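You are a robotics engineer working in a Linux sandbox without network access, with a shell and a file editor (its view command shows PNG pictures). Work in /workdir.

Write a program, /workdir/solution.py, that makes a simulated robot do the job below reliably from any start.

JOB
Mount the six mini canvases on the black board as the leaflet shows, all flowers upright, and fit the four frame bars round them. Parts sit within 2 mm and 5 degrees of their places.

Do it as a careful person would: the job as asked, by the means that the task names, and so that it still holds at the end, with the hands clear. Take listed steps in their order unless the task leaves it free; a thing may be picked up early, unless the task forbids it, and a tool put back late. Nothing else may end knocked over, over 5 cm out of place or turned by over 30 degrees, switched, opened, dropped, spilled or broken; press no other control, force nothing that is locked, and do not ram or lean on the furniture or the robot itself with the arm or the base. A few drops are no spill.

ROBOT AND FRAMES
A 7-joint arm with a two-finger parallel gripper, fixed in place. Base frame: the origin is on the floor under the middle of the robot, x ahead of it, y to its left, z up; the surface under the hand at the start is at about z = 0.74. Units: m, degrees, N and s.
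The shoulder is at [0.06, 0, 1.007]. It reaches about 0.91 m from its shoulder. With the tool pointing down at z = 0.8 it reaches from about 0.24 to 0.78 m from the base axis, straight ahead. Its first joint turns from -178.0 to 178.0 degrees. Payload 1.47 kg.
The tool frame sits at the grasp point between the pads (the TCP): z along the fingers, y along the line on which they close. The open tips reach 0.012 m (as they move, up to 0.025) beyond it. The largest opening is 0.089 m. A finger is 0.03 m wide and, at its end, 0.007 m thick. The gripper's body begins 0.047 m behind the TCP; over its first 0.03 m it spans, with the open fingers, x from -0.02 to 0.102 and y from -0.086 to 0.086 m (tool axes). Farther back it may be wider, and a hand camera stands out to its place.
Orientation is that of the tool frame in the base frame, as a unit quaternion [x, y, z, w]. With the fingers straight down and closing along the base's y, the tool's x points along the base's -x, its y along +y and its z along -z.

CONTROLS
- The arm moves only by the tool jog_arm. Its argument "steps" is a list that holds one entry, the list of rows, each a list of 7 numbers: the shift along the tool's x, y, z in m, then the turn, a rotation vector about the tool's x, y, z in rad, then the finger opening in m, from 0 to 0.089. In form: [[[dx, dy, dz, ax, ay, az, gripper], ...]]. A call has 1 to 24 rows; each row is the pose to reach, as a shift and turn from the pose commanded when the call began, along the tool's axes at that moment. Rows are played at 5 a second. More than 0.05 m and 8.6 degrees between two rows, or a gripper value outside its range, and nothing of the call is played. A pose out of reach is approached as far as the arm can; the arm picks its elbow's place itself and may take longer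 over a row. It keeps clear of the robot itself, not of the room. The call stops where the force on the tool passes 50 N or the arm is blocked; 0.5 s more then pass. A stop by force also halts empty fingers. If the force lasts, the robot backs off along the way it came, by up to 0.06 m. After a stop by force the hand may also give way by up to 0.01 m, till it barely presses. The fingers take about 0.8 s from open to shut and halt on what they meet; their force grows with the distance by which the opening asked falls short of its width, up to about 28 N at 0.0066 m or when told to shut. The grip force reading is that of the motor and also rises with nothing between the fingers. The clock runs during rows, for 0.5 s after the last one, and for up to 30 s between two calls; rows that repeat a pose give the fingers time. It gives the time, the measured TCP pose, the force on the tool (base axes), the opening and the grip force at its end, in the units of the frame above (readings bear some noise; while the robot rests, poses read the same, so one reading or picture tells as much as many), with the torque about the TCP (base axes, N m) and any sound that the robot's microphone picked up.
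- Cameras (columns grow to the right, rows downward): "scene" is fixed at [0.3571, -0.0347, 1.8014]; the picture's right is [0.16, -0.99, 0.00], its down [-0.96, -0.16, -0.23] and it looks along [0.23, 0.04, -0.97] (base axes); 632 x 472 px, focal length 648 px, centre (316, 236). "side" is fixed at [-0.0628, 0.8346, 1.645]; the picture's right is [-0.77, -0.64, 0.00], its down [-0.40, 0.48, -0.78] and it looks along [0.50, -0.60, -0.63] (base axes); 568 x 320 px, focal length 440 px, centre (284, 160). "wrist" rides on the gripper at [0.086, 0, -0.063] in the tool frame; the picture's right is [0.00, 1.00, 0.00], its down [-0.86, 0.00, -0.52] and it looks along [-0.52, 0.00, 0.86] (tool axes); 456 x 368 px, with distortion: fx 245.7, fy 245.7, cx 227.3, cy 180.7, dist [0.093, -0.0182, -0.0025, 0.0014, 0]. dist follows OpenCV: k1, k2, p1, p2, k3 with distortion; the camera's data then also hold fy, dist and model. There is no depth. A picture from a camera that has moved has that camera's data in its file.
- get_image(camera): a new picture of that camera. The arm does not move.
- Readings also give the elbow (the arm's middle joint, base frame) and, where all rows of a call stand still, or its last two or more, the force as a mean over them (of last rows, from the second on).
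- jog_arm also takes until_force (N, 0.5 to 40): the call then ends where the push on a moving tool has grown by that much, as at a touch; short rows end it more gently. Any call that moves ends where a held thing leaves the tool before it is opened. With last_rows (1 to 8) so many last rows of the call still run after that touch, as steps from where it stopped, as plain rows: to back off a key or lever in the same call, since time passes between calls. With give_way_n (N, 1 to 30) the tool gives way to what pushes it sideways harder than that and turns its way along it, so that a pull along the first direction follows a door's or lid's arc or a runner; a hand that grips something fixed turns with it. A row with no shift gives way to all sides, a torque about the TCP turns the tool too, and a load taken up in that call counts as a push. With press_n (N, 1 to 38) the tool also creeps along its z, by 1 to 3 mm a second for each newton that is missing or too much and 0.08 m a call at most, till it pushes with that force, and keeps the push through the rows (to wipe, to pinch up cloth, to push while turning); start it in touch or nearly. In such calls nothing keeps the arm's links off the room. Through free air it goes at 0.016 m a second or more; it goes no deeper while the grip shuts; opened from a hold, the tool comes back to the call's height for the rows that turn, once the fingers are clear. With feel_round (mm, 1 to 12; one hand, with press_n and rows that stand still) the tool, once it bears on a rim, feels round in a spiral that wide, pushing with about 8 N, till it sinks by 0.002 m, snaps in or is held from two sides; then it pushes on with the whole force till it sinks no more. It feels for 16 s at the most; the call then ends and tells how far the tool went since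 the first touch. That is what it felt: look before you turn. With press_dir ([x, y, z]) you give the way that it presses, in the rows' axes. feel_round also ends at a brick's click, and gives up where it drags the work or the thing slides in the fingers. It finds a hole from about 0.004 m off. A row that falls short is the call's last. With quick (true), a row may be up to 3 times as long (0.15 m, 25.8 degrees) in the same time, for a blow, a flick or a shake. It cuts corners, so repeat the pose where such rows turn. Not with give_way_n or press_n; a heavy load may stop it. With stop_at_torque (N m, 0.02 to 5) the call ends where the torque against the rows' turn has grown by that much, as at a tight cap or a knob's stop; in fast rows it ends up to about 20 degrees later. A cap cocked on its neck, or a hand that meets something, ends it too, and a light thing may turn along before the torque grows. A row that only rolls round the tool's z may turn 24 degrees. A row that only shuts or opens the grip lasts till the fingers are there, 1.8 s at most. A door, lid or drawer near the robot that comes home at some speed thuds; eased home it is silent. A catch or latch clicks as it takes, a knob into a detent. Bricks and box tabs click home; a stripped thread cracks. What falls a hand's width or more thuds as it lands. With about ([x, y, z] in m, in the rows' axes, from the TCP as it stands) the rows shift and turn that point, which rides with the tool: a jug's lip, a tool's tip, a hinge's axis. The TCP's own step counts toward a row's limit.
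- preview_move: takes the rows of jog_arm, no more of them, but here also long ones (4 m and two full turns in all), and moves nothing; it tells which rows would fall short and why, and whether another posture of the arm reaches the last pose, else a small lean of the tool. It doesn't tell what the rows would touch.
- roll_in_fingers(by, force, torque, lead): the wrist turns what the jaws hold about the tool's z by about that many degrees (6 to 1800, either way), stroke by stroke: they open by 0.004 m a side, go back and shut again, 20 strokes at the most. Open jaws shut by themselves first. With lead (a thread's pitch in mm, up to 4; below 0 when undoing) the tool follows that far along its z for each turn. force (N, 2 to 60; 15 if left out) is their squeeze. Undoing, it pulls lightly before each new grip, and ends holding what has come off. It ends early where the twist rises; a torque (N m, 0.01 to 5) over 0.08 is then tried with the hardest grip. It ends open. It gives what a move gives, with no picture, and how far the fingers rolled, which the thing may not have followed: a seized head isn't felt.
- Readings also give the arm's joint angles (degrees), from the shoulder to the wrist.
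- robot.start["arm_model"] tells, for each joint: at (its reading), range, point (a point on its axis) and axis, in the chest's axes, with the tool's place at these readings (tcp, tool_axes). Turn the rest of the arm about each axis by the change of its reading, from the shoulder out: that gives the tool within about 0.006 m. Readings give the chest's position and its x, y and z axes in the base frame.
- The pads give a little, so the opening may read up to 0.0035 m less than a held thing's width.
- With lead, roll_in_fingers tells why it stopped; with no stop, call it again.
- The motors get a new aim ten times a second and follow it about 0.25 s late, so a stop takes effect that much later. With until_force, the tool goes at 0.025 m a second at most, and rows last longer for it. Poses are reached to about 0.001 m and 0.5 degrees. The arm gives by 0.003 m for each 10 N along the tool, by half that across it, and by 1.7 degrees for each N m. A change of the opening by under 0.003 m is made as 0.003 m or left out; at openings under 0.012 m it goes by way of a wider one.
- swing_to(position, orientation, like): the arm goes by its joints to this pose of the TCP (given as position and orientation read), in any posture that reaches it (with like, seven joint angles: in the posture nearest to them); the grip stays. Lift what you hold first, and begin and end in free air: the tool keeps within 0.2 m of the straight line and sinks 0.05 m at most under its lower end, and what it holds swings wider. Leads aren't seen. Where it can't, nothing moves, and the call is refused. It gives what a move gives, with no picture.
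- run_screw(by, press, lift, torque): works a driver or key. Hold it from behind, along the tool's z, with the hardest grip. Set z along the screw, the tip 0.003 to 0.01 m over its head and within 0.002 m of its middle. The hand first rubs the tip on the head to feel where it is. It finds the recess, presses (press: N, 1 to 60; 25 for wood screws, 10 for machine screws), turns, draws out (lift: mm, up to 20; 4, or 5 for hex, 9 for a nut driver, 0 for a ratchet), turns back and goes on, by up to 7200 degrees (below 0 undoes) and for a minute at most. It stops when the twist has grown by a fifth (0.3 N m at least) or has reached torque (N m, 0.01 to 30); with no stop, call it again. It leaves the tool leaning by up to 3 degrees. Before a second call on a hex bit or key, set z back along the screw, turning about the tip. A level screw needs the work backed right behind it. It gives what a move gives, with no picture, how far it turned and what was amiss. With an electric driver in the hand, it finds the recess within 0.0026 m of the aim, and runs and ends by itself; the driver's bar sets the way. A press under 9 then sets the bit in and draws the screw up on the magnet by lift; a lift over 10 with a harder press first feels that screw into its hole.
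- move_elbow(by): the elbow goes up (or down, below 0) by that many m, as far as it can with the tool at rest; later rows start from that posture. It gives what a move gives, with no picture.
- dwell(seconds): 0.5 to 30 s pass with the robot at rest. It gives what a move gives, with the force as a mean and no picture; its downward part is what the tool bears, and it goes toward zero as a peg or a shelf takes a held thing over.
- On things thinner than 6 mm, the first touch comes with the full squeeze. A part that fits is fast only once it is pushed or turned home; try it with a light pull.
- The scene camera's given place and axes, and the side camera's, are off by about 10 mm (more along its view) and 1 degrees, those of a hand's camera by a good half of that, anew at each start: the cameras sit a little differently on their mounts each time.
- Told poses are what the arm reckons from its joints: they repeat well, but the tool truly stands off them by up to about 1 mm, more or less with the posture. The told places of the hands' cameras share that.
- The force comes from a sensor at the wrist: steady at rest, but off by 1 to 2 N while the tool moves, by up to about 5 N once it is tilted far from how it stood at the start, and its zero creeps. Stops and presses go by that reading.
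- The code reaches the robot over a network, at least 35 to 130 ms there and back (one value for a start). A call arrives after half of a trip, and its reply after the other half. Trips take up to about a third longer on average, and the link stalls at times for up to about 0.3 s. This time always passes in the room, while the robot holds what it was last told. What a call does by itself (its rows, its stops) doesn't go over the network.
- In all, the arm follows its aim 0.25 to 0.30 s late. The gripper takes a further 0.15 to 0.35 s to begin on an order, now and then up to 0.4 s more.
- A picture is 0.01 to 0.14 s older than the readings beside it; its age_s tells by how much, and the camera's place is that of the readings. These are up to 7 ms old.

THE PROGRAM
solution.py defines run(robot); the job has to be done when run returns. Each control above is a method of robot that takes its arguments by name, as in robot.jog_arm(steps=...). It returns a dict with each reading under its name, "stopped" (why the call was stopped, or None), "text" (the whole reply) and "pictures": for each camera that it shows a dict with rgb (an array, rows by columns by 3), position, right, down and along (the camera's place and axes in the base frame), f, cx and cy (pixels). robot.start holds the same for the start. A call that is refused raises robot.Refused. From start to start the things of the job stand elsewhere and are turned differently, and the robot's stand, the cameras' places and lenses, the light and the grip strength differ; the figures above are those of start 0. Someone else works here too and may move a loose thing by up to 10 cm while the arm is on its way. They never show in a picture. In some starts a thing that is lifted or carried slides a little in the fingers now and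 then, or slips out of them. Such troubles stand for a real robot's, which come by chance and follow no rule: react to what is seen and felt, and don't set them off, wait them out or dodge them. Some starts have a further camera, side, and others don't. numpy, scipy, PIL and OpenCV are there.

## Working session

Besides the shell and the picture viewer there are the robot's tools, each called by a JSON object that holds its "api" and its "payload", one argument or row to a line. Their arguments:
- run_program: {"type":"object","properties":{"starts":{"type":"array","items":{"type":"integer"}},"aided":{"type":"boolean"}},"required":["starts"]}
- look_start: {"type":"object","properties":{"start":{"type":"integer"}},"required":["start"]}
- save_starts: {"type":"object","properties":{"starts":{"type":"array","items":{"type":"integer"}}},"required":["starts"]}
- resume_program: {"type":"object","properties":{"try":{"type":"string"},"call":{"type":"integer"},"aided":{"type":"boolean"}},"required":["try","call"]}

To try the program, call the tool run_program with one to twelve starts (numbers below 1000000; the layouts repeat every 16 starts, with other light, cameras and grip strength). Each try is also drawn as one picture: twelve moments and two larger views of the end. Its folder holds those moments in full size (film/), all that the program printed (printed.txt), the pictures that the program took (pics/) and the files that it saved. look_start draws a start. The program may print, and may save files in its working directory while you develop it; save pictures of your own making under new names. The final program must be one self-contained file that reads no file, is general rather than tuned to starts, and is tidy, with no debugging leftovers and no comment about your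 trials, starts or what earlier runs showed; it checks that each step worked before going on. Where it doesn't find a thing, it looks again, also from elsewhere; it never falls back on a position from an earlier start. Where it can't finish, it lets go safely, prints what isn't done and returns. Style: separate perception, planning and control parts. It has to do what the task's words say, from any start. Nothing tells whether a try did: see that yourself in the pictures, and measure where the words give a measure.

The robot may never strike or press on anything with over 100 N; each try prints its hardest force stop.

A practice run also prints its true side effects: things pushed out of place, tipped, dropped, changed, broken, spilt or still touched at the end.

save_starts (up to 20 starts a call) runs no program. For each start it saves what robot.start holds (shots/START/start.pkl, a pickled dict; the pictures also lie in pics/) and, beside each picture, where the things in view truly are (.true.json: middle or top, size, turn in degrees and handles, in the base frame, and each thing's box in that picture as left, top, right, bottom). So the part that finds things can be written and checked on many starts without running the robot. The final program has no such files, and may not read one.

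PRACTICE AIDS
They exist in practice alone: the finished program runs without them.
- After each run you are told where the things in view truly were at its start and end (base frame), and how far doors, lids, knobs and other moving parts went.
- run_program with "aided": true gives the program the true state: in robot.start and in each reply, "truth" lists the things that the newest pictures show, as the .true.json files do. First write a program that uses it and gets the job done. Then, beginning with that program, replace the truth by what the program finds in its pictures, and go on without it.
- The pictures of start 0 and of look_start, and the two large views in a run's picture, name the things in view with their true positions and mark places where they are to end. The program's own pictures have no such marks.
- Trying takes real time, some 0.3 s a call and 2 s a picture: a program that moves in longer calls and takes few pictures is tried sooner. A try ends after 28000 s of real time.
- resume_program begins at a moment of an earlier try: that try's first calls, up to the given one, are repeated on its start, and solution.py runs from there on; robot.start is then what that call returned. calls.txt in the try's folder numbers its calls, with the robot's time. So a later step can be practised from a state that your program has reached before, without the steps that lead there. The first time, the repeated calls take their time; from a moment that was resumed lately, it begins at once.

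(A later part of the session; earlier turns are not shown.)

```bash
cd /workdir; cat src/10_kit.py
```

```text
"""Mounts six mini canvases on a backing board and fits the four frame bars round them.

Sections: geometry, the kit and the hand, perception, planning, control, the job.
Poses are 4 x 4 matrices; lengths are in metres and angles in degrees unless named otherwise.
"""
import collections
import contextlib
import functools
import itertools

import cv2
import numpy as np
from scipy.ndimage import gaussian_filter1d
from scipy.spatial.transform import Rotation


# ======================================================================================
# Geometry
# ======================================================================================

def pose(rotation=np.eye(3), place=(0.0, 0.0, 0.0)):
    matrix = np.eye(4)
    matrix[:3, :3], matrix[:3, 3] = rotation, place
    return matrix


def shift(x=0.0, y=0.0, z=0.0):
    return pose(place=(x, y, z))


def turn(axis, degrees):
    return pose(Rotation.from_euler(axis, degrees, degrees=True).as_matrix())


def twist(step):
    """The pose for a shift and a rotation vector in radians."""
    return pose(Rotation.from_rotvec(step[3:6]).as_matrix(), step[:3])


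def untwist(matrix):
    return np.r_[matrix[:3, 3], Rotation.from_matrix(matrix[:3, :3]).as_rotvec()]


def invert(matrix):
    return pose(matrix[:3, :3].T, -matrix[:3, :3].T @ matrix[:3, 3])


def carry(matrix, points):
    return np.asarray(points) @ matrix[:3, :3].T + matrix[:3, 3]


def carry_planes(matrix, planes):
    normals = planes[..., :3] @ matrix[:3, :3].T
    return np.concatenate([normals, (planes[..., 3] + normals @ matrix[:3, 3])[..., None]], -1)


def down(yaw, pitch=0.0):
    """The tool with its fingers down and its x axis heading along yaw; pitch leans the fingers that way."""
    return turn('z', yaw) @ turn('x', 180) @ turn('y', pitch)


def level(matrix):
    return shift(*matrix[:3, 3]) @ turn('z', heading(matrix))


def wrap(degrees):
    return (degrees + 180.0) % 360.0 - 180.0


def bearing(vector):
    return np.degrees(np.arctan2(vector[1], vector[0]))


def heading(matrix):
    return bearing(matrix[:3, 0])


def lean(matrix):
    """The angle between a pose's z axis and straight up."""
    return np.degrees(np.arccos(np.clip(matrix[2, 2], -1.0, 1.0)))


def apart(first, second):
    """The distance and the angle between two poses."""
    step = untwist(invert(first) @ second)
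    return np.linalg.norm(step[:3]), np.degrees(np.linalg.norm(step[3:]))


def is_near(first, second, distance, angle):
    return np.all(np.array(apart(first, second)) < (distance, angle))


def between(start, end, pace, turn_pace):
    """Evenly spaced poses on the straight way from start to end, the end included."""
    distance, angle = apart(start, end)
    count = int(max(distance / pace, angle / turn_pace)) + 1
    step = untwist(invert(start) @ end)
    return [start @ twist(step * (k + 1) / count) for k in range(count)]


def ramp(value, low, high):
    return np.clip((value - low) / (high - low), 0.0, 1.0)


def spread(x, y, z, roll, pitch, yaw):
    """Standard deviations of a pose, given in millimetres and degrees."""
    return np.r_[np.array([x, y, z]) / 1000.0, np.radians([roll, pitch, yaw])]


def lattice(xs, ys, zs):
    return np.array(list(itertools.product(xs, ys, zs)), float)


def rectangle(length, width, x=0.0, y=0.0):
    return np.array([[-1, -1], [1, -1], [1, 1], [-1, 1]]) * [length / 2, width / 2] + [x, y]


def octagon(width, x, y):
    angles = np.arange(8) * np.pi / 4
    return np.c_[np.cos(angles), np.sin(angles)] * width / 2 / np.cos(np.pi / 8) + [x, y]


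class Prism:
    """A convex solid: an anticlockwise outline drawn out along z, then put in its place."""

    MOST_FACES = 10

    def __init__(self, outline, bottom, top, place=np.eye(4)):
        outline = np.asarray(outline, float)
        n = len(outline)
        sides = np.roll(outline, -1, 0) - outline
        normals = np.c_[sides[:, 1], -sides[:, 0], np.zeros(n)] / np.linalg.norm(sides, axis=1)[:, None]
        planes = np.vstack([np.c_[normals, (normals[:, :2] * outline).sum(1)], [0, 0, 1, top], [0, 0, -1, -bottom]])
        self.planes = carry_planes(place, planes[np.minimum(np.arange(self.MOST_FACES), n + 1)])
        self.corners = carry(place, np.vstack([np.c_[outline, np.full(n, z)] for z in (top, bottom)]))
        self.edges = [edge for i, j in zip(range(n), np.roll(range(n), -1))
                      for edge in ((i, j, i, n), (j + n, i + n, i, n + 1), (j, j + n, i, j))]

    def outline_points(self, pitch):
        runs = []
        for a, b, _, _ in self.edges:
            count = int(np.linalg.norm(self.corners[b] - self.corners[a]) / pitch) + 2
            runs.append(np.linspace(self.corners[a], self.corners[b], count))
        return np.vstack(runs)


def distance_outside(points, planes):
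    """For each point, a lower bound of its distance from the nearest solid; below 0 inside one."""
    if not len(planes):
        return np.ones(len(points))
    heights = points @ planes[..., :3].reshape(-1, 3).T - planes[..., 3].ravel()
    return heights.reshape(len(points), *planes.shape[:2]).max(2).min(1)


def shadowed(points, planes, margin):
    """Which points a solid, grown by the margin, hides from an eye at the origin."""
    slope = np.einsum('nk,sfk->nsf', points, planes[..., :3])
    slope[slope == 0] = 1e-12
    crossing = (planes[..., 3] + margin) / slope
    enter = np.where(slope < 0, crossing, -np.inf).max(2)
    leave = np.where(slope > 0, crossing, np.inf).min(2)
    return ((enter < leave) & (enter < 1) & (leave > 0)).any(1)


class Shape:
    """Solids, with their edges cut into short pieces that can be looked for in a picture."""

    PIECE = 0.008
    SAMPLES = 5
    LISTS = ('points', 'faces', 'spans', 'weights', 'paints', 'planes', 'wire')

    def __init__(self, **lists):
        self.__dict__.update(lists)

    @classmethod
    def of(cls, prism, paint, rim=1.0, crease=1.0, trim=0.0015):
        """Rim and crease weigh an edge when it is part of the outline, and when it lies inside it."""
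        points, faces, spans = [], [], []
        for a, b, *pair in prism.edges:
            start, end = prism.corners[a], prism.corners[b]
            length = np.linalg.norm(end - start)
            direction = (end - start) / length
            cut = min(trim, 0.3 * length)
            count = max(1, round((length - 2 * cut) / cls.PIECE))
            steps = np.linspace(cut, length - cut, count * cls.SAMPLES).reshape(count, cls.SAMPLES, 1)
            points.append(start + steps * direction)
            faces += [prism.planes[pair]] * count
            on_face = [np.abs(prism.corners @ face[:3] - face[3]) < 1e-6 for face in prism.planes[pair]]
            across = np.linalg.norm(np.cross(prism.corners - start, direction), axis=1)
            spans += [[across[chosen].max() for chosen in on_face]] * count
        return cls(points=np.vstack(points), faces=np.array(faces), spans=np.array(spans),
                   weights=np.tile([rim, crease], (len(faces), 1)), paints=np.tile(paint, (len(faces), 1)),
                   planes=prism.planes[None], wire=prism.outline_points(0.008))

    @classmethod
    def join(cls, shapes):
        return cls(**{name: np.concatenate([getattr(shape, name) for shape in shapes]) for name in cls.LISTS})

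    def placed(self, matrix, weight=1.0):
        return Shape(points=carry(matrix, self.points), faces=carry_planes(matrix, self.faces), spans=self.spans,
                     weights=self.weights * weight, paints=self.paints,
                     planes=carry_planes(matrix, self.planes), wire=carry(matrix, self.wire))


# ======================================================================================
# The kit and the hand
# ======================================================================================

# A paint is a hue, its tolerance, and the saturations at which a colour fails and passes as it.
# They hold once a picture is balanced so that the table top has TABLE_COLOUR.
TABLE_COLOUR = np.array([0.70, 0.62, 0.48])
PAINTS = {
    'blue': (227, 22, 0.22, 0.40), 'teal': (182, 18, 0.12, 0.30), 'green': (119, 35, 0.15, 0.35),
    'pink': (332, 22, 0.12, 0.30), 'orange': (22, 9, 0.45, 0.68), 'yellow': (45, 7, 0.38, 0.60),
    'bar': (29, 8, 0.34, 0.45), 'dowel': (36, 15, 0.15, 0.28), 'slab': (0, 1e4, 0.26, 0.16),
    'mat': (202, 35, 0.05, 0.11), 'table': (38, 10, 0.12, 0.20),
}

TABLE_GUESS = 0.74
MAT = 0.006
SLAB = (0.237, 0.211, 0.014)
BLOCK = (0.028, 0.048, 0.0128)
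DOWEL = (0.0057, 0.0083)
CANVAS = (0.0495, 0.0695, 0.0134)
CANVAS_SEAT = 0.0038
BAR_WIDTH, BAR_HEIGHT = 0.0156, 0.030
BAR_LENGTH = {'long': 0.236, 'short': 0.210}
HOLE_OFFSET = {'long': 0.080, 'short': 0.060}

# The leaflet's order, and the places on the board (origin: the middle of its top; y: up the picture).
# A canvas has its origin in its middle and y towards the blossom; a bar has y towards its outer face.
CANVAS_ROWS = (('blue', 'teal', 'green'), ('pink', 'orange', 'yellow'))
COLOURS = CANVAS_ROWS[0] + CANVAS_ROWS[1]
KINDS = COLOURS + ('long', 'short')
CELLS = {colour: (0.066 * (column - 1), 0.043 * (1 - 2 * row))
         for row, colours in enumerate(CANVAS_ROWS) for column, colour in enumerate(colours)}
SEATS = {colour: [shift(x, y, CANVAS_SEAT + CANVAS[2] / 2)] for colour, (x, y) in CELLS.items()}
SEATS['long'] = [turn('z', side) @ shift(0, 0.098, BAR_HEIGHT / 2) for side in (0, 180)]
SEATS['short'] = [turn('z', side) @ shift(0, 0.111, BAR_HEIGHT / 2) for side in (90, -90)]
DOWELS = [carry(seat, (end * HOLE_OFFSET[kind], 0, 0))[:2]
          for kind in BAR_LENGTH for seat in SEATS[kind] for end in (-1, 1)]


def bar_prism(length):
    outer, inner, side = length / 2, length / 2 - BAR_WIDTH, BAR_WIDTH / 2
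    return Prism([(-inner, -side), (inner, -side), (outer, side), (-outer, side)], -BAR_HEIGHT / 2, BAR_HEIGHT / 2)


SHAPES = {colour: Shape.of(Prism(rectangle(*CANVAS[:2]), -CANVAS[2] / 2, CANVAS[2] / 2), PAINTS[colour], crease=0.6)
          for colour in COLOURS}
SHAPES.update({kind: Shape.of(bar_prism(length), PAINTS['bar']) for kind, length in BAR_LENGTH.items()})
SLAB_SHAPE = Shape.of(Prism(rectangle(*SLAB[:2]), -SLAB[2], 0), PAINTS['slab'], crease=0.0)
BLOCK_SHAPES = [Shape.of(Prism(rectangle(*BLOCK[:2], x, y), 0, BLOCK[2]), PAINTS['dowel'], crease=0.0, trim=0.003)
                for x, y in CELLS.values()]
DOWEL_SHAPES = [Shape.of(Prism(octagon(DOWEL[0], x, y), 0, DOWEL[1]), PAINTS['dowel'], rim=2.0, crease=0.0)
                for x, y in DOWELS]
BARE_BOARD = Shape.join([SLAB_SHAPE] + BLOCK_SHAPES + DOWEL_SHAPES)

LEAFLET = (0.50, 0.193, 0.265)
LEAFLET_LEAN = 26.0
ACROSS_X = pose(np.array([[0, 0, 1], [1, 0, 0], [0, 1, 0]]))
WIDE_OPEN = 0.089
PAD_WIDTH = 0.030


def leaflet_prism(foot):
    """The leaflet, from the middle of its front foot edge (x along that edge, y towards its back)."""
    width, depth, height = LEAFLET
    side = [(0, 0), (depth, 0), (depth, height), (height * np.tan(np.radians(LEAFLET_LEAN)), height)]
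    return Prism(side, -width / 2, width / 2, foot @ ACROSS_X)


def tip_reach(opening):
    """How far the finger tips stand beyond the TCP."""
    return np.interp(opening, [0.0, 0.03, 0.04, 0.05, 0.06, 0.075, 0.089],
                     [0.025, 0.025, 0.024, 0.0228, 0.021, 0.017, 0.012])


def finger_prisms(opening):
    """Tip, finger and linkage of either side, in the tool frame."""
    inner, tip = opening / 2, tip_reach(opening)
    knee = 0.064 + 0.25 * opening
    sides = [(rectangle(0.007, 0.008, inner + 0.0035, tip - 0.004), 0.015),
             (rectangle(0.0132, 0.037, inner + 0.0066, tip - 0.0263), 0.015),
             ([(0.01, -0.08), (knee, -0.08), (knee, -0.045), (inner + 0.013, tip - 0.04), (inner, tip - 0.04)], 0.017)]
    return [Prism(side, -half, half, turn('z', angle) @ ACROSS_X) for side, half in sides for angle in (0, 180)]


HAND_BODY = [Prism(rectangle(0.076, 0.104), -0.20, -0.047), Prism(rectangle(0.05, 0.07, -0.035), -0.125, -0.075),
             Prism(rectangle(0.08, 0.036, 0.068), -0.11, -0.045), Prism(octagon(0.14, 0, 0), -0.32, -0.16)]


@functools.lru_cache
def hand_solids(millimetres):
    """Points on the hand and its faces in the tool frame, at an opening."""
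    fingers = finger_prisms(millimetres / 1000)
    points = [prism.outline_points(0.006) for prism in fingers] + [prism.outline_points(0.02) for prism in HAND_BODY]
    return np.vstack(points), np.array([prism.planes for prism in fingers + HAND_BODY])


def is_bar(kind):
    return kind in BAR_LENGTH


def part_name(kind):
    return f'{kind} frame bar' if is_bar(kind) else f'{kind} canvas'


class Part:
    """A canvas or a bar: where it was last seen and, once it is fitted, its seat on the board."""

    def __init__(self, kind, place, support=1.0):
        self.kind, self.pose, self.support = kind, place, support
        self.shape = SHAPES[kind]
        self.seat = None

    @property
    def planes(self):
        return carry_planes(self.pose, self.shape.planes)

    @property
    def wire(self):
        return carry(self.pose, self.shape.wire)

    @property
    def is_upright(self):
        return lean(self.pose) < 45

    def rest(self):
        """The quarter turn that brings the part's uppermost face to z, and its size in those axes."""
        turns = [turn('x', angle) for angle in (0, 90, 180, -90)]
        turns += [turn('z', 90) @ turn('x', angle) for angle in (90, -90)]
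        best = min(turns, key=lambda option: lean(self.pose @ option))
        return best, np.abs(np.ptp(self.shape.wire, axis=0) @ best[:3, :3])

    def raised(self, height):
        """A shift away from the face on which the part rests."""
        return shift(*(self.pose @ self.rest()[0])[:3, 2] * height)

    def distance(self, other):
        return self.distance_from((other.planes, other.wire))

    def distance_from(self, things):
        solids, wire = things
        return min(distance_outside(self.wire, solids).min(), distance_outside(wire, self.planes).min())

    def overlaps(self, other):
        return distance_outside(carry(self.pose, self.shape.wire * [0.9, 0.5, 0.5]), other.planes).min() < -0.001
```

```bash
cd /workdir; cat src/35_scene.py src/50_control.py
```

```text
def is_shown(part, pictures):
    """Whether nearly all of a part lies within the pictures."""
    return np.any([picture.sees(part.wire) for picture in pictures], 0).mean() > 0.9


def is_home(part, place):
    """Whether a measured part is as near to its place as pictures can tell; one that is hung up stands higher."""
    offset = invert(place) @ part.pose
    rise = (carry(offset, part.shape.wire * 0.75) - part.shape.wire * 0.75)[:, 2].max()
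    return rise < 0.0038 and np.linalg.norm(offset[:2, 3]) < 0.003 and apart(place, part.pose)[1] < 4.5


class Scene:
    """What the pictures have shown so far."""

    def __init__(self):
        self.table = TABLE_GUESS
        self.board = None
        self.leaflet = None
        self.parts = []

    def loose(self, kind=None):
        return [part for part in self.parts if part.seat is None and kind in (None, part.kind)]

    def fitted(self, kind=None):
        return [part for part in self.parts if part.seat is not None and kind in (None, part.kind)]

    def bars(self):
        return [part for part in self.parts if is_bar(part.kind)]

    def free_seats(self, kind):
        return [seat for seat in SEATS[kind] if all(part.seat is not seat for part in self.fitted(kind))]

    def things(self, without=None):
        """The faces of the board and the parts, and points along their edges."""
        shapes = [part.shape.placed(part.pose) for part in self.parts if part is not without]
        shapes += [] if self.board is None else [BARE_BOARD.placed(self.board)]
        return (np.concatenate([NO_SOLIDS] + [shape.planes for shape in shapes]),
                np.vstack([np.zeros((0, 3))] + [shape.wire for shape in shapes]))

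    def loose_solids(self):
        return np.concatenate([NO_SOLIDS] + [part.planes for part in self.loose()])

    def board_shape(self):
        """The board with what is fitted to it, less the parts' lower edges, which lie in shadow."""
        shapes = [part.shape.placed(invert(self.board) @ part.pose, 0.6) for part in self.fitted()]
        for shape in shapes:
            shape.weights[shape.points[:, :, 2].max(1) < 0.006] = 0.0
        return Shape.join([BARE_BOARD] + shapes)

    def move_board(self, place):
        for part in self.fitted():
            part.pose = place @ invert(self.board) @ part.pose
        self.board = place

    def track_board(self, pictures):
        """Follows the board over a few millimetres; says whether it is still there."""
        start = shift(z=self.table + SLAB[2] - self.board[2, 3]) @ level(self.board)
        found = track(self.board_shape(), start, pictures, ON_TABLE, self.loose_solids(),
                      steps_of(range(-10, 11, 2), range(-10, 11, 2), yaw=range(-4, 5)))
        if found.support > 0.65:
            self.move_board(found.pose)
        return found.support > 0.65

    def locate_board(self, pictures):
        """Looks for the board anywhere in the pictures; says whether it was found."""
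        if not self.track_board(pictures):
            found = find_board(pictures, self.board_shape(), self.table, ON_TABLE, self.loose_solids(),
                               heading(self.board))
            if found.pose is None:
                return False
            self.move_board(found.pose)
        return True

    def update(self, pictures, focus=None):
        """Brings the loose parts up to date: drops those that are gone and looks for those that are missing."""
        for part in self.loose():
            if is_shown(part, pictures) or part is focus:
                part.pose, _, part.support = fit(part.shape, part.pose, pictures, RESTING, self.things(part)[0])
                if part.support < 0.7 or part is focus:
                    self.parts.remove(part)
        for colour in COLOURS:
            if not any(part.kind == colour for part in self.parts):
                hints = [focus.pose] if focus and focus.kind == colour else []
                canvas = find_canvas(colour, pictures, self.table, self.things()[0], hints)
                self.parts += [canvas] if canvas else []
        solids = self.things()[0]
        fits = identify_bar(focus.pose, pictures, solids) if focus and is_bar(focus.kind) else []
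        self.add_bars([entry for entry in fits if entry[1].support >= SURE], pictures)
        if len(self.bars()) < 4:
            self.add_bars(fits + find_bars(pictures, self.table, solids, [bar.pose for bar in self.bars()]), pictures)
        for part in self.loose():
            if is_shown(part, pictures):
                part.pose = right_way_round(part, pictures, self.things(part)[0])

    def add_bars(self, fits, pictures):
        for kind, found in sorted(fits, key=lambda entry: -entry[1].score):
            bar = Part(kind, found.pose, found.support)
            if (len(self.bars()) < 4 and not any(map(bar.overlaps, self.parts))
                    and is_plausible_bar(kind, found, pictures, self.table, self.things()[0])):
                self.parts.append(bar)

    def place_leaflet(self, foot):
        """Takes note of the leaflet, unless it wasn't seen or would stand where other things lie."""
        if foot is not None:
            if distance_outside(self.things()[1], leaflet_prism(foot).planes[None]).min(initial=1.0) > -0.008:
                self.leaflet = foot

    def is_on_board(self, part):
        return np.all(np.abs(carry(invert(self.board), part.pose[:3, 3])[:2]) < np.array(SLAB[:2]) / 2 + 0.01)

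    def confirm(self, part, pictures):
        """Measures a part that lies near a seat, and notes whether it sits right down in that seat."""
        part.seat = None
        for seat in self.free_seats(part.kind):
            place = self.board @ seat
            if apart(place, part.pose)[0] < 0.015:
                solids = self.things(without=part)[0]
                found = find_seated(part, place, pictures, solids)
                seen = Part(part.kind, found.pose)
                seen.pose = right_way_round(seen, pictures, solids)
                if found.support > 0.55 and is_home(seen, place):
                    offset = invert(place) @ seen.pose
                    part.seat = seat
                    part.pose = place if is_bar(part.kind) else place @ shift(z=-offset[2, 3]) @ level(offset)
        return part.seat is not None


# ======================================================================================
# Control
# ======================================================================================

class Trouble(Exception):
    """A step that didn't work out."""


class Arm:
    """Moves the tool to poses in the base frame, and takes wrist pictures."""

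    MOST_ROWS = 24

    def __init__(self, robot):
        self.robot = robot
        self.camera = None
        self.asked = WIDE_OPEN
        self.read(robot.start)

    def read(self, reply):
        self.tool = pose(Rotation.from_quat(reply['orientation']).as_matrix(), reply['position'])
        self.opening = reply['gripper_width']
        self.joints = np.array(reply['joint angles'])
        self.force = np.array(reply['force'])
        self.stopped = reply.get('stopped')

    def call(self, control, **arguments):
        try:
            return control(**arguments)
        except self.robot.Refused as refusal:
            raise Trouble(f'the robot refused a call ({refusal})') from refusal

    def play(self, places, opening=None, **options):
        """One call through the given poses."""
        self.asked = self.asked if opening is None else float(np.clip(opening, 0.0, WIDE_OPEN))
        rows = [[*map(float, untwist(invert(self.tool) @ place)), self.asked] for place in places]
        self.read(self.call(self.robot.jog_arm, steps=[rows], **options))

    def follow(self, waypoints, opening=None, pace=0.04, **options):
        """Goes along straight lines through the waypoints; says whether it got there without a stop."""
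        waypoints = list(waypoints)
        while waypoints:
            places = [place for start, end in zip([self.tool] + waypoints, waypoints)
                      for place in between(start, end, pace, 7.5)]
            count = 1
            while count < min(len(places), self.MOST_ROWS) and apart(self.tool, places[count])[1] < 150:
                count += 1
            self.play(places[:count], opening, **options)
            if self.stopped or not is_near(self.tool, places[count - 1], 0.006, 4):
                return False
            waypoints = places[count:]
        return True

    def move(self, *waypoints, **options):
        if not self.follow(waypoints, **options):
            raise Trouble(f'the arm fell short ({(self.stopped or "out of reach").split(";")[0]})')

    def settle(self, target, distance=0.00025, angle=0.15):
        """Corrects small errors until the readings show the target."""
        for _ in range(4):
            if is_near(self.tool, target, distance, angle):
                break
            self.move(target, target)

    def feel(self, target, force, pace=0.003, **options):
        """Goes slowly towards the target; says whether it touched something on the way."""
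        self.follow([target], pace=pace, until_force=force, **options)
        return bool(self.stopped)

    def bear_down(self, force, way=()):
        """Creeps straight down until the tool pushes with that force, and keeps it up along a way."""
        self.play([self.tool] * 6 + list(way), press_n=force, press_dir=[*map(float, -self.tool[2, :3])])

    def grip(self, opening):
        self.play([self.tool] * 2, opening)

    def holds(self):
        return self.opening > self.asked + 0.004

    def swing(self, target, posture):
        quaternion = Rotation.from_matrix(target[:3, :3]).as_quat()
        self.read(self.call(self.robot.swing_to, position=[*map(float, target[:3, 3])],
                            orientation=[*map(float, quaternion)], like=[*map(float, posture)]))

    def look(self):
        shot = self.call(self.robot.get_image, camera='wrist')['pictures']['wrist']
        self.camera = self.camera or Camera(shot, self.tool)
        return Picture(shot, self.camera, self.tool, self.opening)
```

```bash
cd /workdir; cat src/40_planning.py
```

```text
# ======================================================================================
# Planning
# ======================================================================================

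WRIST_LENGTH, WRIST_OFFSET, ARM_LENGTH = 0.247, 0.076, 0.649
MOST_WINDING = 172.0
CARRY_HEIGHT = 0.065
HOVER = 0.045
LET_GO = 0.0018
PITCHES = (0, 8, -8, 16, -16, 24, -24, 32)

Grasp = collections.namedtuple('Grasp', 'hold width opening cost')  # hold: the tool's pose in the part's frame
Load = collections.namedtuple('Load', 'shape in_tool')


def winding(tool):
    """About how far the arm's last joint is turned from its middle."""
    return wrap(bearing(tool[:3, 3]) - heading(tool))


def body_points(tool, opening, load):
    """Points on the hand and on what it carries."""
    points = carry(tool, hand_solids(round(opening * 1000))[0])
    return np.vstack([points, carry(tool @ load.in_tool, load.shape.wire)]) if load else points


def grasp_options(part):
    """Ways to take a part from above.

    A bar is best held where the camera sees one of its ends. In tight places the thin finger tips alone go in.
    """
    rest, size = part.rest()
    depths = {min(0.014, 0.006 + 0.3 * size[2]): 0, 0.006: 5}
    for yaw, depth in itertools.product((0, 90, 180, 270), depths):
        length, width = size[1::-1] if yaw % 180 else size[:2]
        if width > 0.075:
            continue
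        choices = [(0.0, 0), (0.012, 2), (-0.012, 2)]
        if is_bar(part.kind):
            choices = [(length / 2 - 0.085, 0), (0.045, 1), (0.06, 3), (0.0, 4), (-0.03, 6), (-0.06, 7),
                       (length / 2 - 0.02, 12), (0.02 - length / 2, 16)]
        for (offset, cost), pitch in itertools.product(choices, PITCHES):
            tips = size[2] / 2 - depth + PAD_WIDTH / 2 * abs(np.sin(np.radians(pitch)))
            hold = rest @ turn('z', yaw) @ shift(offset, 0, tips) @ down(0, pitch) @ shift(z=-tip_reach(width))
            yield Grasp(hold, width, None, cost + depths[depth] + (pitch / 11) ** 2 + 2 * (width > 0.06))


def tipping_grasps(part):
    """Ways to take a part for a roll about its x axis that turns it upright, each with the sense of that roll.

    A bar is taken near an end. Whatever lies flat is taken with the hand leaning against the roll: a bar across
    its diagonal, a canvas by the sides of the end that will be uppermost.
    """
    rest, (length, width, height) = part.rest()
    slant, low = (15, 0.0025) if width > height else (0, height - 0.010)
    across = carry(turn('x', -slant), (0, width, height - low))[1]
    for sense in (sense for sense in (1, -1) if sense * rest[2, 1] > -0.5):
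        if width > 0.05:
            corner = shift(0, sense * 0.028, 0.002 - height / 2) @ down(-90 * sense, 58)
            yield Grasp(rest @ corner @ shift(PAD_WIDTH / 2, 0, -tip_reach(length)), length, None, 0), sense
            continue
        for offset, yaw in itertools.product((0.065, -0.065) if is_bar(part.kind) else (0.0,), (0, 180)):
            tips = shift(offset, sense * width / 2, low - height / 2) @ turn('x', -sense * slant)
            hold = rest @ tips @ shift(y=-sense * across / 2) @ down(yaw) @ shift(z=-tip_reach(across))
            yield Grasp(hold, across, None, 0), sense


def rolled_over(part, sense):
    """A part's poses past its balance and fallen over, in the frame of the edge on which it then leans."""
    rest, (_, width, height) = part.rest()
    rolls, lower = ((108, 180), -1) if width > 0.05 else ((70 if width > height else 42, 90), 1)
    return [turn('x', sense * roll) @ shift(0, sense * width / 2, lower * height / 2) @ invert(rest) for roll in rolls]


class Planner:
    """Chooses views, grasps and routes that are in reach and clear of what the scene holds."""

    def __init__(self, shoulder, scene):
        self.shoulder, self.scene = np.array(shoulder), scene
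        self.variety, self.dice = 0.0, np.random.default_rng(0)

    def whim(self):
        """A random cost, so that a step that has failed is next tried in another way."""
        return self.variety * self.dice.random()

    def reach_left(self, tool):
        wrist = tool[:3, 3] - WRIST_LENGTH * tool[:3, 2] - self.shoulder
        along = wrist @ tool[:3, 2]
        across = np.linalg.norm(wrist - along * tool[:3, 2])
        folded = min(np.linalg.norm(wrist[:2]) - 0.19, np.linalg.norm(wrist) - 0.235)
        return min(ARM_LENGTH - np.hypot(along, across - WRIST_OFFSET), folded)

    def effort(self, tool):
        """How awkward a working pose is for the arm; infinite where it can't be had."""
        left = min(self.reach_left(tool), self.reach_left(shift(z=HOVER) @ tool))
        if left < 0.004 or abs(winding(tool)) > MOST_WINDING:
            return np.inf
        return 3 * ramp(left, 0.03, 0.0) + ramp(np.linalg.norm(tool[:2, 3]), 0.42, 0.34) + (winding(tool) / 130) ** 4

    def clearance(self, tool, opening, things):
        """The hand's distance from the table, the leaflet and the things, given as planes and points."""
        points, planes = hand_solids(round(opening * 1000))
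        points = carry(tool, points)
        solids, wire = things
        near = wire[np.linalg.norm(wire - tool[:3, 3], axis=1) < 0.07]
        low = points[points[:, 2] < wire[:, 2].max(initial=0.0) + 0.02]
        return min(points[:, 2].min() - self.scene.table + 0.003, self.leaflet_distance(points) - 0.008,
                   distance_outside(low, solids).min(initial=1.0),
                   distance_outside(near, carry_planes(tool, planes)).min(initial=1.0))

    def leaflet_distance(self, points):
        if self.scene.leaflet is None:
            return 1.0
        return distance_outside(points, leaflet_prism(self.scene.leaflet).planes[None]).min()

    def is_open_air(self, tool, opening, load=None):
        return self.reach_left(tool) > 0.002 and self.leaflet_distance(body_points(tool, opening, load)) > 0.008

    def view(self, target, distance, mount, aside=(0, 0, 0), yaw=0.0, pitch=None):
        """A tool pose from which the camera, moved aside by so much, looks at the target; or None."""
        radius = np.linalg.norm(target[:2])
        pitch = np.interp(radius, (0.35, 0.6, 0.85), (-4, 14, 32)) if pitch is None else pitch
        for more, farther in itertools.product((0, 8, -8, 16, -16, -24), (0, 0.04)):
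            turned = down(bearing(target) + yaw, pitch + more)
            sight = np.array([0.0, -0.08, 1.0]) * (distance + farther)
            tool = shift(*(target + aside - carry(turned @ mount, sight))) @ turned
            if self.reach_left(tool) > 0.015 and self.is_open_air(tool, WIDE_OPEN):
                return tool
        return None

    def with_opening(self, grasp, part, things):
        """The grasp with the widest opening that lets the fingers down round the part; or None."""
        tool = part.pose @ grasp.hold
        if self.clearance(tool, grasp.width + 0.004, things) <= 0.001:
            return None
        for play, cost in ((0.008, 0), (0.005, 1), (0.003, 4), (0.002, 8)):
            opening = min(grasp.width + 2 * play, WIDE_OPEN)
            gap = min(self.clearance(part.raised(lift) @ tool, width, things)
                      for lift, width in ((0, opening), (0, grasp.width), (0.012, opening), (HOVER, opening)))
            if gap > min(play / 2, 0.0025):
                return grasp._replace(opening=opening, cost=grasp.cost + cost)
        return None

    def transfer(self, part, goals, grasps=None):
        """The best grasp for taking a part to one of the goals, and that goal's index; or two Nones."""
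        things = self.scene.things(part)
        vacant = [index for index, goal in enumerate(goals) if self.is_vacant(part, goal)]
        options = [(grasp.cost + self.effort(part.pose @ grasp.hold) + self.whim(), grasp)
                   for grasp in grasps or grasp_options(part)]
        best = (np.inf, None, None)
        for cost, grasp in sorted(options, key=lambda option: option[0]):
            opened = cost < best[0] and vacant and self.with_opening(grasp, part, things)
            if opened:
                cost += opened.cost - grasp.cost
                for total, index in sorted((cost + self.effort(goals[index] @ grasp.hold) + self.whim(), index)
                                           for index in vacant):
                    if total < best[0] and self.can_release(goals[index] @ grasp.hold, grasp.width, things):
                        best = (total, opened, index)
        return best[1:]

    def urgency(self, part):
        """Sorts first what lies on top of other things, then what stands upright, then what is near."""
        return part.wire[:, 2].mean() - part.rest()[1][2] / 2 < self.scene.table + 0.012, not part.is_upright, \
            np.linalg.norm(part.pose[:2, 3])

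    def in_the_way(self, part, place, margin=0.002):
        """The loose parts that keep a part from being lowered to a place."""
        ghosts = [Part(part.kind, shift(z=lift) @ place) for lift in (0, 0.012, 0.024, 0.036)]
        return [other for other in self.scene.loose() if other is not part
                and any(ghost.distance(other) < margin for ghost in ghosts)]

    def is_vacant(self, part, place):
        return not self.in_the_way(part, place)

    def is_within_reach(self, kind, place):
        """Whether a part that stands upright can be set down at a place, by reach and by the leaflet."""
        return any(self.effort(place @ grasp.hold) + grasp.cost < 8
                   and self.is_open_air(place @ grasp.hold, grasp.width) for grasp in grasp_options(Part(kind, place)))

    def board_pull(self):
        """The shortest slide of the board towards the robot that brings its free seats within reach."""
        scene = self.scene
        for distance, aside in itertools.product((0.015, 0.03, 0.045, 0.07), (0, -25, 25)):
            slide = shift(*carry(turn('z', bearing(scene.board[:3, 3]) + aside), (-distance, 0, 0)))
            board = shift(z=0.004) @ slide @ scene.board
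            beyond = invert(shift(*slide[:3, 3] * 0.008 / distance)) @ slide @ scene.board
            places = [(kind, beyond @ seat) for kind in KINDS for seat in scene.free_seats(kind)]
            if (distance_outside(carry(board, SLAB_SHAPE.wire), scene.loose_solids()).min() > 0.003
                    and all(self.is_within_reach(*place) for place in places)):
                return slide
        return None

    def topple(self, part, pivots):
        """How to tip a part over at one of the pivots: the grasp, its pose past the balance, and the one it falls to.

        A bar is gripped on the -x side of its pivot.
        """
        options = []
        for (grasp, sense), pivot, yaw in itertools.product(tipping_grasps(part), pivots, (0, 180)):
            leaning, fallen = (pivot @ turn('z', yaw) @ place for place in rolled_over(part, sense))
            tool = leaning @ grasp.hold
            if (invert(pivot) @ tool)[0, 3] < 0.02:
                cost = self.effort(part.pose @ grasp.hold) + self.effort(tool) + self.whim()
                options.append((cost + 10 * np.linalg.norm(carry(tool, (0, 0, -0.25))[:2]), grasp, leaning, fallen))
        things = self.scene.things(part)
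        for cost, grasp, leaning, fallen in sorted(options, key=lambda option: option[0]):
            if (cost < np.inf and Part(part.kind, leaning).distance_from(things) > 0.025
                    and self.can_release(leaning @ grasp.hold @ shift(z=-0.03), grasp.width, things)):
                opened = self.transfer(part, [leaning], [grasp])[0]
                if opened:
                    return opened, leaning, fallen
        return None

    def drag(self, part):
        """How to slide a part to where the fingers get round it: the shut hand's pose on its top, and the slide."""
        rest, size = part.rest()
        top, things = part.pose @ rest @ shift(z=size[2] / 2), self.scene.things(part)
        presses = [(self.whim() + (pitch / 11) ** 2, top @ shift(z=PAD_WIDTH / 2 * abs(np.sin(np.radians(pitch))))
                    @ down(yaw, pitch) @ shift(z=-tip_reach(0))) for yaw in (0, 90, 180, 270) for pitch in PITCHES]
        least_gap = min(part.distance_from(things), 0.001) - 0.001
        angles = self.dice.permutation(np.arange(0, 360, 45 if size[1] > size[2] else 180))
        for distance, angle in itertools.product((0.015, 0.03, 0.048), angles):
            slide = shift(*carry(turn('z', heading(top) + angle), (distance, 0, 0)))
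            way = [Part(part.kind, step @ part.pose) for step in between(np.eye(4), slide, 0.005, 1.0)]
            if (all(ghost.distance_from(things) > least_gap for ghost in way)
                    and self.leaflet_distance(way[-1].wire) > 0.005
                    and self.can_take(way[-1], grasp_options(way[-1]), things)):
                for cost, tool in sorted(((cost + self.effort(tool) + self.effort(slide @ tool), tool)
                                          for cost, tool in presses), key=lambda option: option[0]):
                    if cost < np.inf and all(self.can_release(end, 0.0, things) for end in (tool, slide @ tool)):
                        return tool, slide
        return None

    def can_take(self, part, grasps, things):
        return any(self.effort(part.pose @ grasp.hold) < 5 and self.with_opening(grasp, part, things)
                   for grasp in grasps)

    def can_release(self, tool, width, things):
        return all(self.clearance(shift(z=lift) @ tool, width + 2 * LET_GO, things) > 0.0005 for lift in (0, 0.012, HOVER))

    def can_seat(self, tool, width, part):
        return (self.reach_left(tool) > 0.001 and abs(winding(tool)) < MOST_WINDING + 3
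                and self.clearance(tool, width, self.scene.things(without=part)) > -0.001)

    def free_spots(self, size, pictures, solids):
        """Clear patches of that length and width on the table or on a mat, within easy reach."""
        grid = lattice(np.linspace(-1, 1, 15), np.linspace(-1, 1, 7), [0]) * (*size[:2], 0)
        margin = np.sign(grid) * (0.02, 0.03, 0)
        spots = []
        for radius, angle, yaw in itertools.product(np.arange(0.36, 0.61, 0.04), range(-36, 37, 9), (0, 90)):
            spot = turn('z', angle) @ shift(radius, 0, self.scene.table) @ turn('z', yaw)
            room, middle = carry(spot, grid / 2 + margin), carry(spot, grid / 3 + margin / 2)
            if room[:, 0].min() > 0.26 and distance_outside(room + [0, 0, 0.012], solids).min() > 0.004:
                spots += [spot @ shift(z=height) for surface, height, points in (('table', 0, room), ('mat', MAT, middle))
                          if paint_share(pictures, points, PAINTS[surface], least_seen=0.97) > 0.93]
        return spots

    def free_places(self, part, pictures):
        """Places where a part can rest as it does now; if it has to be tipped, where it can be taken for that."""
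        rest, size = part.rest()
        things = self.scene.things(part)
        places = [spot @ shift(z=size[2] / 2) @ turn('z', yaw) @ invert(rest)
                  for spot in self.free_spots(size, pictures, things[0]) for yaw in (0, 180)]
        grasps = [] if part.is_upright else [grasp for grasp, _ in tipping_grasps(part)]
        return [place for place in places if self.can_take(Part(part.kind, place), grasps, things)] or places

    def free_place(self, part, pictures, hold, otherwise):
        """The free place that is easiest to reach with the part as it is held."""
        return min(self.free_places(part, pictures), default=otherwise,
                   key=lambda place: self.effort(place @ hold) + 2 * apart(place, part.pose)[0])

    def lifted(self, tool, opening, load):
        """The pose raised, if need be, until the hand and its load pass over everything on the table."""
        lowest = body_points(tool, opening, load)[:, 2].min()
        return shift(z=max(self.scene.table + CARRY_HEIGHT - lowest, 0.0)) @ tool

    def route(self, start, last_joint, goal, opening, load=None):
        """Waypoints up, across and down to the goal; the hand turns midway, drawn in as far as needed."""
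        ends = [self.lifted(end, opening, load) for end in (start, goal)]
        places = np.array([(bearing(end[:3, 3]), np.linalg.norm(end[:2, 3]), end[2, 3]) for end in ends])
        wound = last_joint + wrap(winding(start) - last_joint), winding(goal)
        if abs(wound[1] - wound[0]) > 330 and abs(wound[0] + wrap(wound[1] - wound[0])) < 185:
            wound = wound[0], wound[0] + wrap(wound[1] - wound[0])
        tilts = [turn('z', -heading(end)) @ pose(end[:3, :3]) for end in ends]
        turning = abs(wound[1] - wound[0])
        count = int(max(apart(*ends)[0] / 0.04, turning / 7, apart(*tilts)[1] / 7)) + 1
        best = (np.inf, None)
        for radius, rise in itertools.product((1.0, 0.62, 0.54, 0.46), (0.0, 0.05)):
            way = []
            steps = count + 8 * (radius < 1 or rise > 0)
            for share in np.linspace(0, 1, steps + 1):
                azimuth, out, height = places[0] + share * (places[1] - places[0])
                midway = ramp(min(share, 1 - share), 0.0, 0.25)
                turned = ramp(share, 0.15, 0.85)
                place = turn('z', azimuth) @ shift(out - midway * max(out - radius, 0.0), 0, height + midway * rise)
                tilt = tilts[0] @ twist(turned * untwist(invert(tilts[0]) @ tilts[1]))
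                way.append(self.lifted(place @ turn('z', -np.interp(turned, (0, 1), wound)) @ tilt, opening, load))
            blocked = sum(not self.is_open_air(tool, opening, load) for tool in way)
            if blocked < best[0]:
                best = (blocked, way)
            if not blocked:
                break
        return best[1] + [goal]
```

```bash
cd /workdir; cat dev/lg.sh; cat dev/hook.py; cat dev/x6.py; grep -n -i "stop\|TROUBLE\|Trying" runs/024_start7/log.txt | head -60
```

```text
#!/bin/bash
# lg.sh RUNPREFIX from to : compact log
grep -v -e "^align" -e "^free_hand" -e "TROUBLE align" -e "TROUBLE examine" /workdir/runs/$1*/log.txt | sed -e 's/stopped in row \([0-9]*\): the force on the tool changed.*pos \[/F r\1 [/' -e 's/stopped in row \([0-9]*\): the held thing left.*\(on\|one\) \[/LEFT r\1 [/' -e 's/  */ /g' | cut -c1-${W:-150} | awk -v a=${2:-0} -v b=${3:-99999} '{for(i=1;i<NF;i++) if($i=="pic") p=$(i+1)} p>=a && p<=b'
# ---- dev hooks
import pickle,time,traceback
np.set_printoptions(precision=2,suppress=True,linewidth=200)
DBG=dict(n=0,truth={},tag='',calls=0,job=None)
def _log(*a): open('log.txt','a').write(' '.join(str(x) for x in a)+'\n')
_read=Arm.read
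def read(s,rep):
    _read(s,rep); s.last=rep; DBG['calls']+=1
    if rep.get('stopped'): _log('   stop',DBG['calls']-1,rep['stopped'][:90],s.tool[:3,3]*1000,s.force)
Arm.read=read
def look(s):
    rep=s.robot.get_image(camera='wrist'); shot=rep['pictures']['wrist']; DBG['n']+=1; DBG['calls']+=1
    s.camera=s.camera or Camera(shot,s.tool); j=DBG['job']
    state=None if j is None else dict(board=j.scene.board,table=j.scene.table,leaflet=j.scene.leaflet,parts=[(p.kind,p.pose,None if p.seat is None else [x is p.seat for x in SEATS[p.kind]].index(True),p is j.held) for p in j.scene.parts],in_tool=j.in_tool)
    pickle.dump(dict(shot=shot,tool=s.tool,opening=s.opening,truth=rep.get('truth'),mount=s.camera.mount,balance=s.camera.balance,state=state,call=DBG['calls']-1,joints=s.joints),open(f'p{DBG["n"]:03d}_{DBG["tag"]}.pkl','wb'))
    if rep.get('truth'): DBG['truth']=rep['truth']
    return Picture(shot,s.camera,s.tool,s.opening)
Arm.look=look
def terr(T,name,sym=360):
    c=[t for t in DBG['truth'] if t['name'].startswith(name) and 'yaw' in t and 'board' not in t['name'][-5:] or t['name']=='backing board'==name]
    c=[t for t in c if 'yaw' in t and 'towel' not in t['name']]
    if not c: return ''
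    t=min(c,key=lambda t:np.linalg.norm(T[:3,3]-t['centre']))
    return np.r_[(T[:3,3]-t['centre'])*1000,(heading(T)-t['yaw']+sym/2)%sym-sym/2,lean(T)-t['tilt']].round(1)
def ps(T): return 'None' if T is None else '(%.1f %.1f %.1f y%.1f t%.1f)'%(*T[:3,3]*1000,heading(T),lean(T))
def wrapm(cls,name,after=None,tag=True):
    f=getattr(cls,name)
    def g(s,*a,**k):
        old=DBG['tag']; t0=time.process_time()
        if tag: DBG['tag']=name; _log(name,'call',DBG['calls']-1,'pic',DBG['n']+1,*[x.kind if isinstance(x,Part) else x for x in a if isinstance(x,(str,Part,float))])
        try: r=f(s,*a,**k)
        except Trouble as e:
            if tag: _log('  TROUBLE',name,e)
            raise
        finally: DBG['tag']=old
        if after: after(s,r,*a,**k)
        return r
    setattr(cls,name,g)
def sp(p): return f'{p.kind}{ps(p.pose)} s{p.support:.2f} {terr(p.pose,p.kind)}'
_init=Job.__init__
def init(s,robot): _init(s,robot); DBG['job']=s
Job.__init__=init
wrapm(Job,'calibrate',lambda s,r,*a:_log('  ->',r,ps(s.scene.board),terr(s.scene.board,'backing board',180) if r else '',s.arm.camera.mount[:3,3]*1000,'leaflet',ps(s.scene.leaflet)))
wrapm(Job,'survey',lambda s,r,*a:_log('  ->',ps(s.scene.board),'leaflet',ps(s.scene.leaflet),*['\n    '+sp(p) for p in s.scene.loose()]))
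wrapm(Job,'inspect',lambda s,r,*a:_log('  ->',sp(r[0])))
wrapm(Job,'pick',lambda s,r,p,g,*a:_log('  ->',sp(p),'open %.1f w %.1f pitch %.0f cost %.1f'%(g.opening*1e3,s.arm.opening*1e3,180-lean(s.arm.tool),g.cost),'j',s.arm.joints.round()))
for n in ('examine','insert','find_board_again','check_board','free_hand','set_down','align'): wrapm(Job,n)
for n in ('pull_board','look_for_holes','park','topple','drag'):
    if hasattr(Job,n): wrapm(Job,n)
_rel=Job.release
def rel(s,*a):
    if DBG['tag']=='insert':
        s.note_load(); d=min((untwist(invert(s.scene.board@x)@s.held.pose) for x in SEATS[s.held.kind]),key=lambda d:np.linalg.norm(d[:3])); _log('   at release',d[:3]*1e3,'F',s.arm.force)
    _rel(s,*a)
Job.release=rel
_sw=Arm.swing
def sw(s,*a): _log('swing from',s.joints.round()); _sw(s,*a)
Arm.swing=sw
_fh=find_held
def find_held(part,pic):
    r=_fh(part,pic); d=untwist(invert(part.pose)@r.pose); _log('   held sup %.2f'%r.support,d[:3]*1e3,np.degrees(d[3:]),terr(r.pose,part.kind)); return r
_tr=track
def track(shape,start,pictures,sigma,solids,steps):
    r=_tr(shape,start,pictures,sigma,solids,steps)
    if sigma is ON_TABLE: d=untwist(invert(DBG['job'].scene.board)@r.pose); _log('   board sup %.2f'%r.support,d[:3]*1e3,np.degrees(d[3:]))
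    return r
_ih=is_home
def is_home(p,place):
    r=_ih(p,place); d=untwist(invert(place)@p.pose); DBG['home']=(d[:3]*1e3).round(1),np.degrees(d[3:]).round(1),terr(p.pose,p.kind); return r
def aft(s,r,p,*a): _log('   confirm',p.kind,r,*DBG.pop('home',()))
wrapm(Scene,'confirm',aft,False)
_hd=hole_darkness
def hole_darkness(b,P,s):
    r=_hd(b,P,s)
    if DBG['tag']=='look_for_holes': _log('   holes',[x and round(float(x),2) for x in r],terr(b.pose,b.kind))
    return r
_run=run
def run(robot):
    t0=time.process_time()
    try: _run(robot)
    except Exception: _log(traceback.format_exc()); raise
    print('pics',DBG['n'],'cpu %.0f'%(time.process_time()-t0))
# stress: let go of the load on the way now and then
_play=Arm.play
def play(s,places,opening=None,**o):
    j=DBG['job']
    if 'rng' not in DBG: DBG['rng']=np.random.default_rng(int(abs(s.joints.sum())*10)+SEED); DBG['drops']=0
    rng=DBG['rng']
    if j and j.held and not o and opening is None and len(places)>=6 and apart(s.tool,places[-1])[0]>.04 and DBG['drops']<MOST and rng.random()<(PBAR if is_bar(j.held.kind) else PCAN):
        k=int(len(places)*rng.random()**1.0)-2; k=max(k,0); DBG['drops']+=1
        rows=[[*map(float,untwist(invert(s.tool)@p)),s.asked if i<k else s.opening+.008] for i,p in enumerate(places[:k+3])]
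        s.read(s.robot.jog_arm(steps=[rows])); s.grip(s.asked); s.stopped='DROP'; _log('   DROP',j.held.kind,ps(s.tool)); return
    _play(s,places,opening,**o)
Arm.play=play
SEED,MOST,PBAR,PCAN=1,12,.45,.4
_print=print; OUT=[]
def print(*a): 
    t=' '.join(map(str,a))
    if 'DROP' not in t: _print(t[:110])
_run2=run
def run(robot):
    _run2(robot); _print('drops',DBG['drops'])
27:  TROUBLE align the arm fell short (DROP)
28:  TROUBLE insert the arm fell short (DROP)
44:   stop 85 stopped in row 8: the force on the tool changed by as much as was asked; the commanded pos [704.   68.8 784.4] [0.8 0.  0.8]
86:  TROUBLE align the arm fell short (DROP)
87:  TROUBLE insert the arm fell short (DROP)
103:   stop 203 stopped in row 8: the force on the tool changed by as much as was asked; the commanded pos [618.1  74.  784.8] [ 0.6 -0.3  0.9]
115:  TROUBLE align the arm fell short (DROP)
116:  TROUBLE insert the arm fell short (DROP)
130:   stop 259 stopped in row 8: the force on the tool changed by as much as was asked; the commanded pos [609.9   8.1 787.1] [-0.5 -0.4  0.5]
142:  TROUBLE align the arm fell short (DROP)
143:  TROUBLE insert the arm fell short (DROP)
179:  TROUBLE align the arm fell short (DROP)
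180:  TROUBLE insert the arm fell short (DROP)
191:  TROUBLE align the arm fell short (DROP)
192:  TROUBLE insert the arm fell short (DROP)
200:  TROUBLE pick the arm fell short (out of reach)
210:  TROUBLE align the arm fell short (DROP)
211:  TROUBLE insert the arm fell short (DROP)
224:  TROUBLE topple the arm fell short (DROP)
239:  TROUBLE topple the arm fell short (DROP)
253:  TROUBLE topple the arm fell short (DROP)
265:  TROUBLE topple the arm fell short (DROP)
277:   stop 613 stopped in row 7: the force on the tool changed by as much as was asked; the commanded pos [484.  418.2 775.5] [-2.1  0.7  0.3]
291:   stop 651 stopped in row 8: the force on the tool changed by as much as was asked; the commanded pos [557.2 -21.  794.5] [-0.5  0.5  0.8]
318:  TROUBLE topple the arm fell short (DROP)
332:   stop 781 stopped in row 12: the force on the tool changed by as much as was asked; the commanded po [472.  130.2 768.8] [-0.6  0.4  0.5]
342:   stop 824 stopped in row 8: the force on the tool changed by as much as was asked; the commanded pos [478.6 414.5 775.4] [-1.8  0.7  0. ]
410:   stop 959 stopped in row 6: the force on the tool passed its limit at 50 N (the readings are from af [608.2  75.1 799.3] [-1.1 -0.1  0.8]
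417:   stop 985 stopped in row 6: the force on the tool changed by as much as was asked; the commanded pos [610.   78.  800.3] [-1.3  0.1  0.3]
```

```bash
cd /workdir; sed -n 192,206p runs/024_start7/log.txt | cut -c1-200; echo ...; sed -n 385,450p runs/024_start7/log.txt | cut -c1-200
```

```text
  TROUBLE insert the arm fell short (DROP)
free_hand call 369 pic 77
inspect call 371 pic 77 long
examine call 371 pic 77 long
swing from [-138.   38.  137.  150.  -54.   30.   39.]
examine call 378 pic 79 long
  -> long(595.7 -132.9 775.8 y42.8 t41.9) s0.82 [-0.3  1.1 -0.2 -0.2  1.9]
pick call 386 pic 83 long
  TROUBLE pick the arm fell short (out of reach)
free_hand call 387 pic 83
inspect call 389 pic 83 long
examine call 389 pic 83 long
  -> long(595.7 -132.8 775.0 y42.8 t42.1) s0.82 [-0.3  1.2 -1.  -0.2  2.1]
pick call 397 pic 87 long
  -> long(595.6 -133.0 775.8 y42.8 t41.4) s0.82 [-0.4  1.  -0.2 -0.2  1.4] open 31.6 w 15.9 pitch 47 cost 2.1 j [-46.  62.  36.  63.   7.  89. -61.]
...
   board sup 0.93 [-0.34 -0.21  0.16] [ 0.08 -0.03 -0.18]
   at release [0.64 0.44 0.51] F [-2.1 -0.8  4.7]
   board sup 0.91 [ 0.43 -0.26 -0.42] [-0.04 -0.03  0.01]
   confirm short True [0.7 0.3 1.8] [-0.   0.2  0.3] [-1.2  0.5  0.9 -0.3  0.2]
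check_board call 923 pic 229
find_board_again call 923 pic 229
   board sup 0.93 [-0.53  0.33 -0.78] [0.11 0.1  0.01]
   board sup 0.89 [-0.34 -0.04  0.2 ] [-0.01 -0.    0.13]
   confirm blue True [-0.3  0.3  0.8] [ 0.2  1.8 -0.1] [-1.4  1.9 -1.   0.4  1.8]
   confirm teal True [-0.   0.1  1.3] [0.3 0.1 0.5] [-1.5  1.7 -0.6 -0.   0.4]
   confirm green True [-0.1  0.5  0.6] [-0.1 -1.2 -0. ] [-1.1  1.8 -1.2  0.5  1.2]
   confirm pink False [0.2 1.8 5.5] [   0.3 -179.   -15.5] [   4.3    1.5   -0.3 -179.3  158.1]
   confirm pink False [ 0.5 -0.7  2.7] [ -1.  178.9   0.5] [   1.8    1.3   -3.2 -178.8  166.9]
   confirm orange True [-0.4  0.1  1.3] [-0.3  0.8 -0.1] [-1.4  1.3 -0.5  0.4  0.8]
   confirm yellow True [-0.2 -0.3  1.1] [-1.4 -1.1 -0.4] [-0.8  1.2 -0.8  0.1  1.7]
   confirm long True [-0.   0.3 -0.7] [0.1 0.2 0.1] [-1.7  1.2 -2.1  0.6  0.2]
   confirm long True [ 0.4 -0.  -0.4] [ 0.  -0.1 -0.2] [-0.8  2.  -1.7  0.3  0.1]
   confirm short True [ 0.  -0.3  0.3] [ 0.2 -0.4  0. ] [-0.3  1.8 -1.   0.6  0.4]
   confirm short True [ 0.3 -0.1  0.2] [0.1 0.2 0.3] [-1.5  0.9 -1.1 -0.1  0.2]
inspect call 935 pic 235 pink
examine call 935 pic 235 pink
  -> pink(613.8 74.4 767.8 y-93.6 t10.7) s1.00 [-1.2  1.4 -1.2  0.4 -1.3]
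   board sup 0.97 [0.63 0.13 0.2 ] [ 0.05 -0.02  0.04]
   confirm pink False [0.1 0.6 4.8] [  -1.4 -179.4   -2.7] [  3.2   1.   -0.8 179.7 166.1]
drag call 953 pic 244 pink
   stop 959 stopped in row 6: the force on the tool passed its limit at 50 N (the readings are from af [608.2  75.1 799.3] [-1.1 -0.1  0.8]
inspect call 961 pic 244 pink
examine call 961 pic 244 pink
  -> pink(615.6 74.1 768.1 y-93.7 t9.4) s1.00 [-1.4  1.1 -0.9  0.3 -0.6]
   board sup 0.96 [ 0.1  -0.14  0.02] [-0.04  0.05 -0.05]
   confirm pink False [ 0.1 -0.9  6.1] [ 9.9 -0.1 -0.1] [-0.5  1.   0.5  0.4 -0. ]
drag call 979 pic 253 pink
   stop 985 stopped in row 6: the force on the tool changed by as much as was asked; the commanded pos [610.   78.  800.3] [-1.3  0.1  0.3]
inspect call 987 pic 253 pink
examine call 987 pic 253 pink
  -> pink(618.2 74.7 764.0 y-93.7 t1.3) s1.00 [-1.8  0.7 -1.   0.3  1.3]
   board sup 0.96 [-0.16  0.1   0.31] [ 0.02 -0.06  0.01]
   confirm pink True [-0.5  0.6  0.3] [-1.2 -0.5 -0.2] [-1.8  0.7 -1.1  0.4  1.3]
check_board call 991 pic 255
find_board_again call 991 pic 255
   board sup 0.97 [-0.63 -0.43 -0.54] [-0.04  0.05 -0.09]
   board sup 0.94 [ 0.4   0.13 -0.06] [-0.01 -0.04  0.04]
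   confirm blue True [-0.2  0.2  1. ] [ 0.2  1.6 -0. ] [-1.6  1.4 -0.9  0.5  1.6]
   confirm teal True [-0.1  0.2  1.4] [ 0.4 -0.2  0.4] [-1.7  1.4 -0.4 -0.1  0.4]
   confirm green True [-0.1  0.6  0.9] [ 0.1 -1.2  0.1] [-1.4  1.6 -1.   0.5  1.2]
   confirm orange True [-0.5  0.4  1.7] [-0.5 -0.  -0.2] [-1.3  1.1 -0.2  0.3  0.5]
   confirm yellow True [-0.4 -0.2  1.5] [-0.9 -0.8 -0.4] [-0.9  1.1 -0.4  0.1  1.2]
   confirm long True [-0.3 -0.1 -0.1] [0.1 0.4 0.1] [-1.5  0.8 -1.5  0.6  0.5]
   confirm long True [-0.5 -0.6  2.2] [ 0.2  0.3 -0. ] [-1.5  2.5  0.8  0.5  0.4]
   confirm short True [ 0.  -0.5  0.5] [ 0.2 -0.1  0.2] [-0.6  1.7 -0.9  0.7  0.2]
   confirm short True [ 0.3 -0.3  0.4] [0.1 0.2 0.3] [-1.7  0.4 -1.  -0.2  0.2]
   confirm pink True [-0.3  0.9  1.3] [-0.2  0.8 -0.3] [-1.8  0.8 -0.6  0.2  0.8]
```

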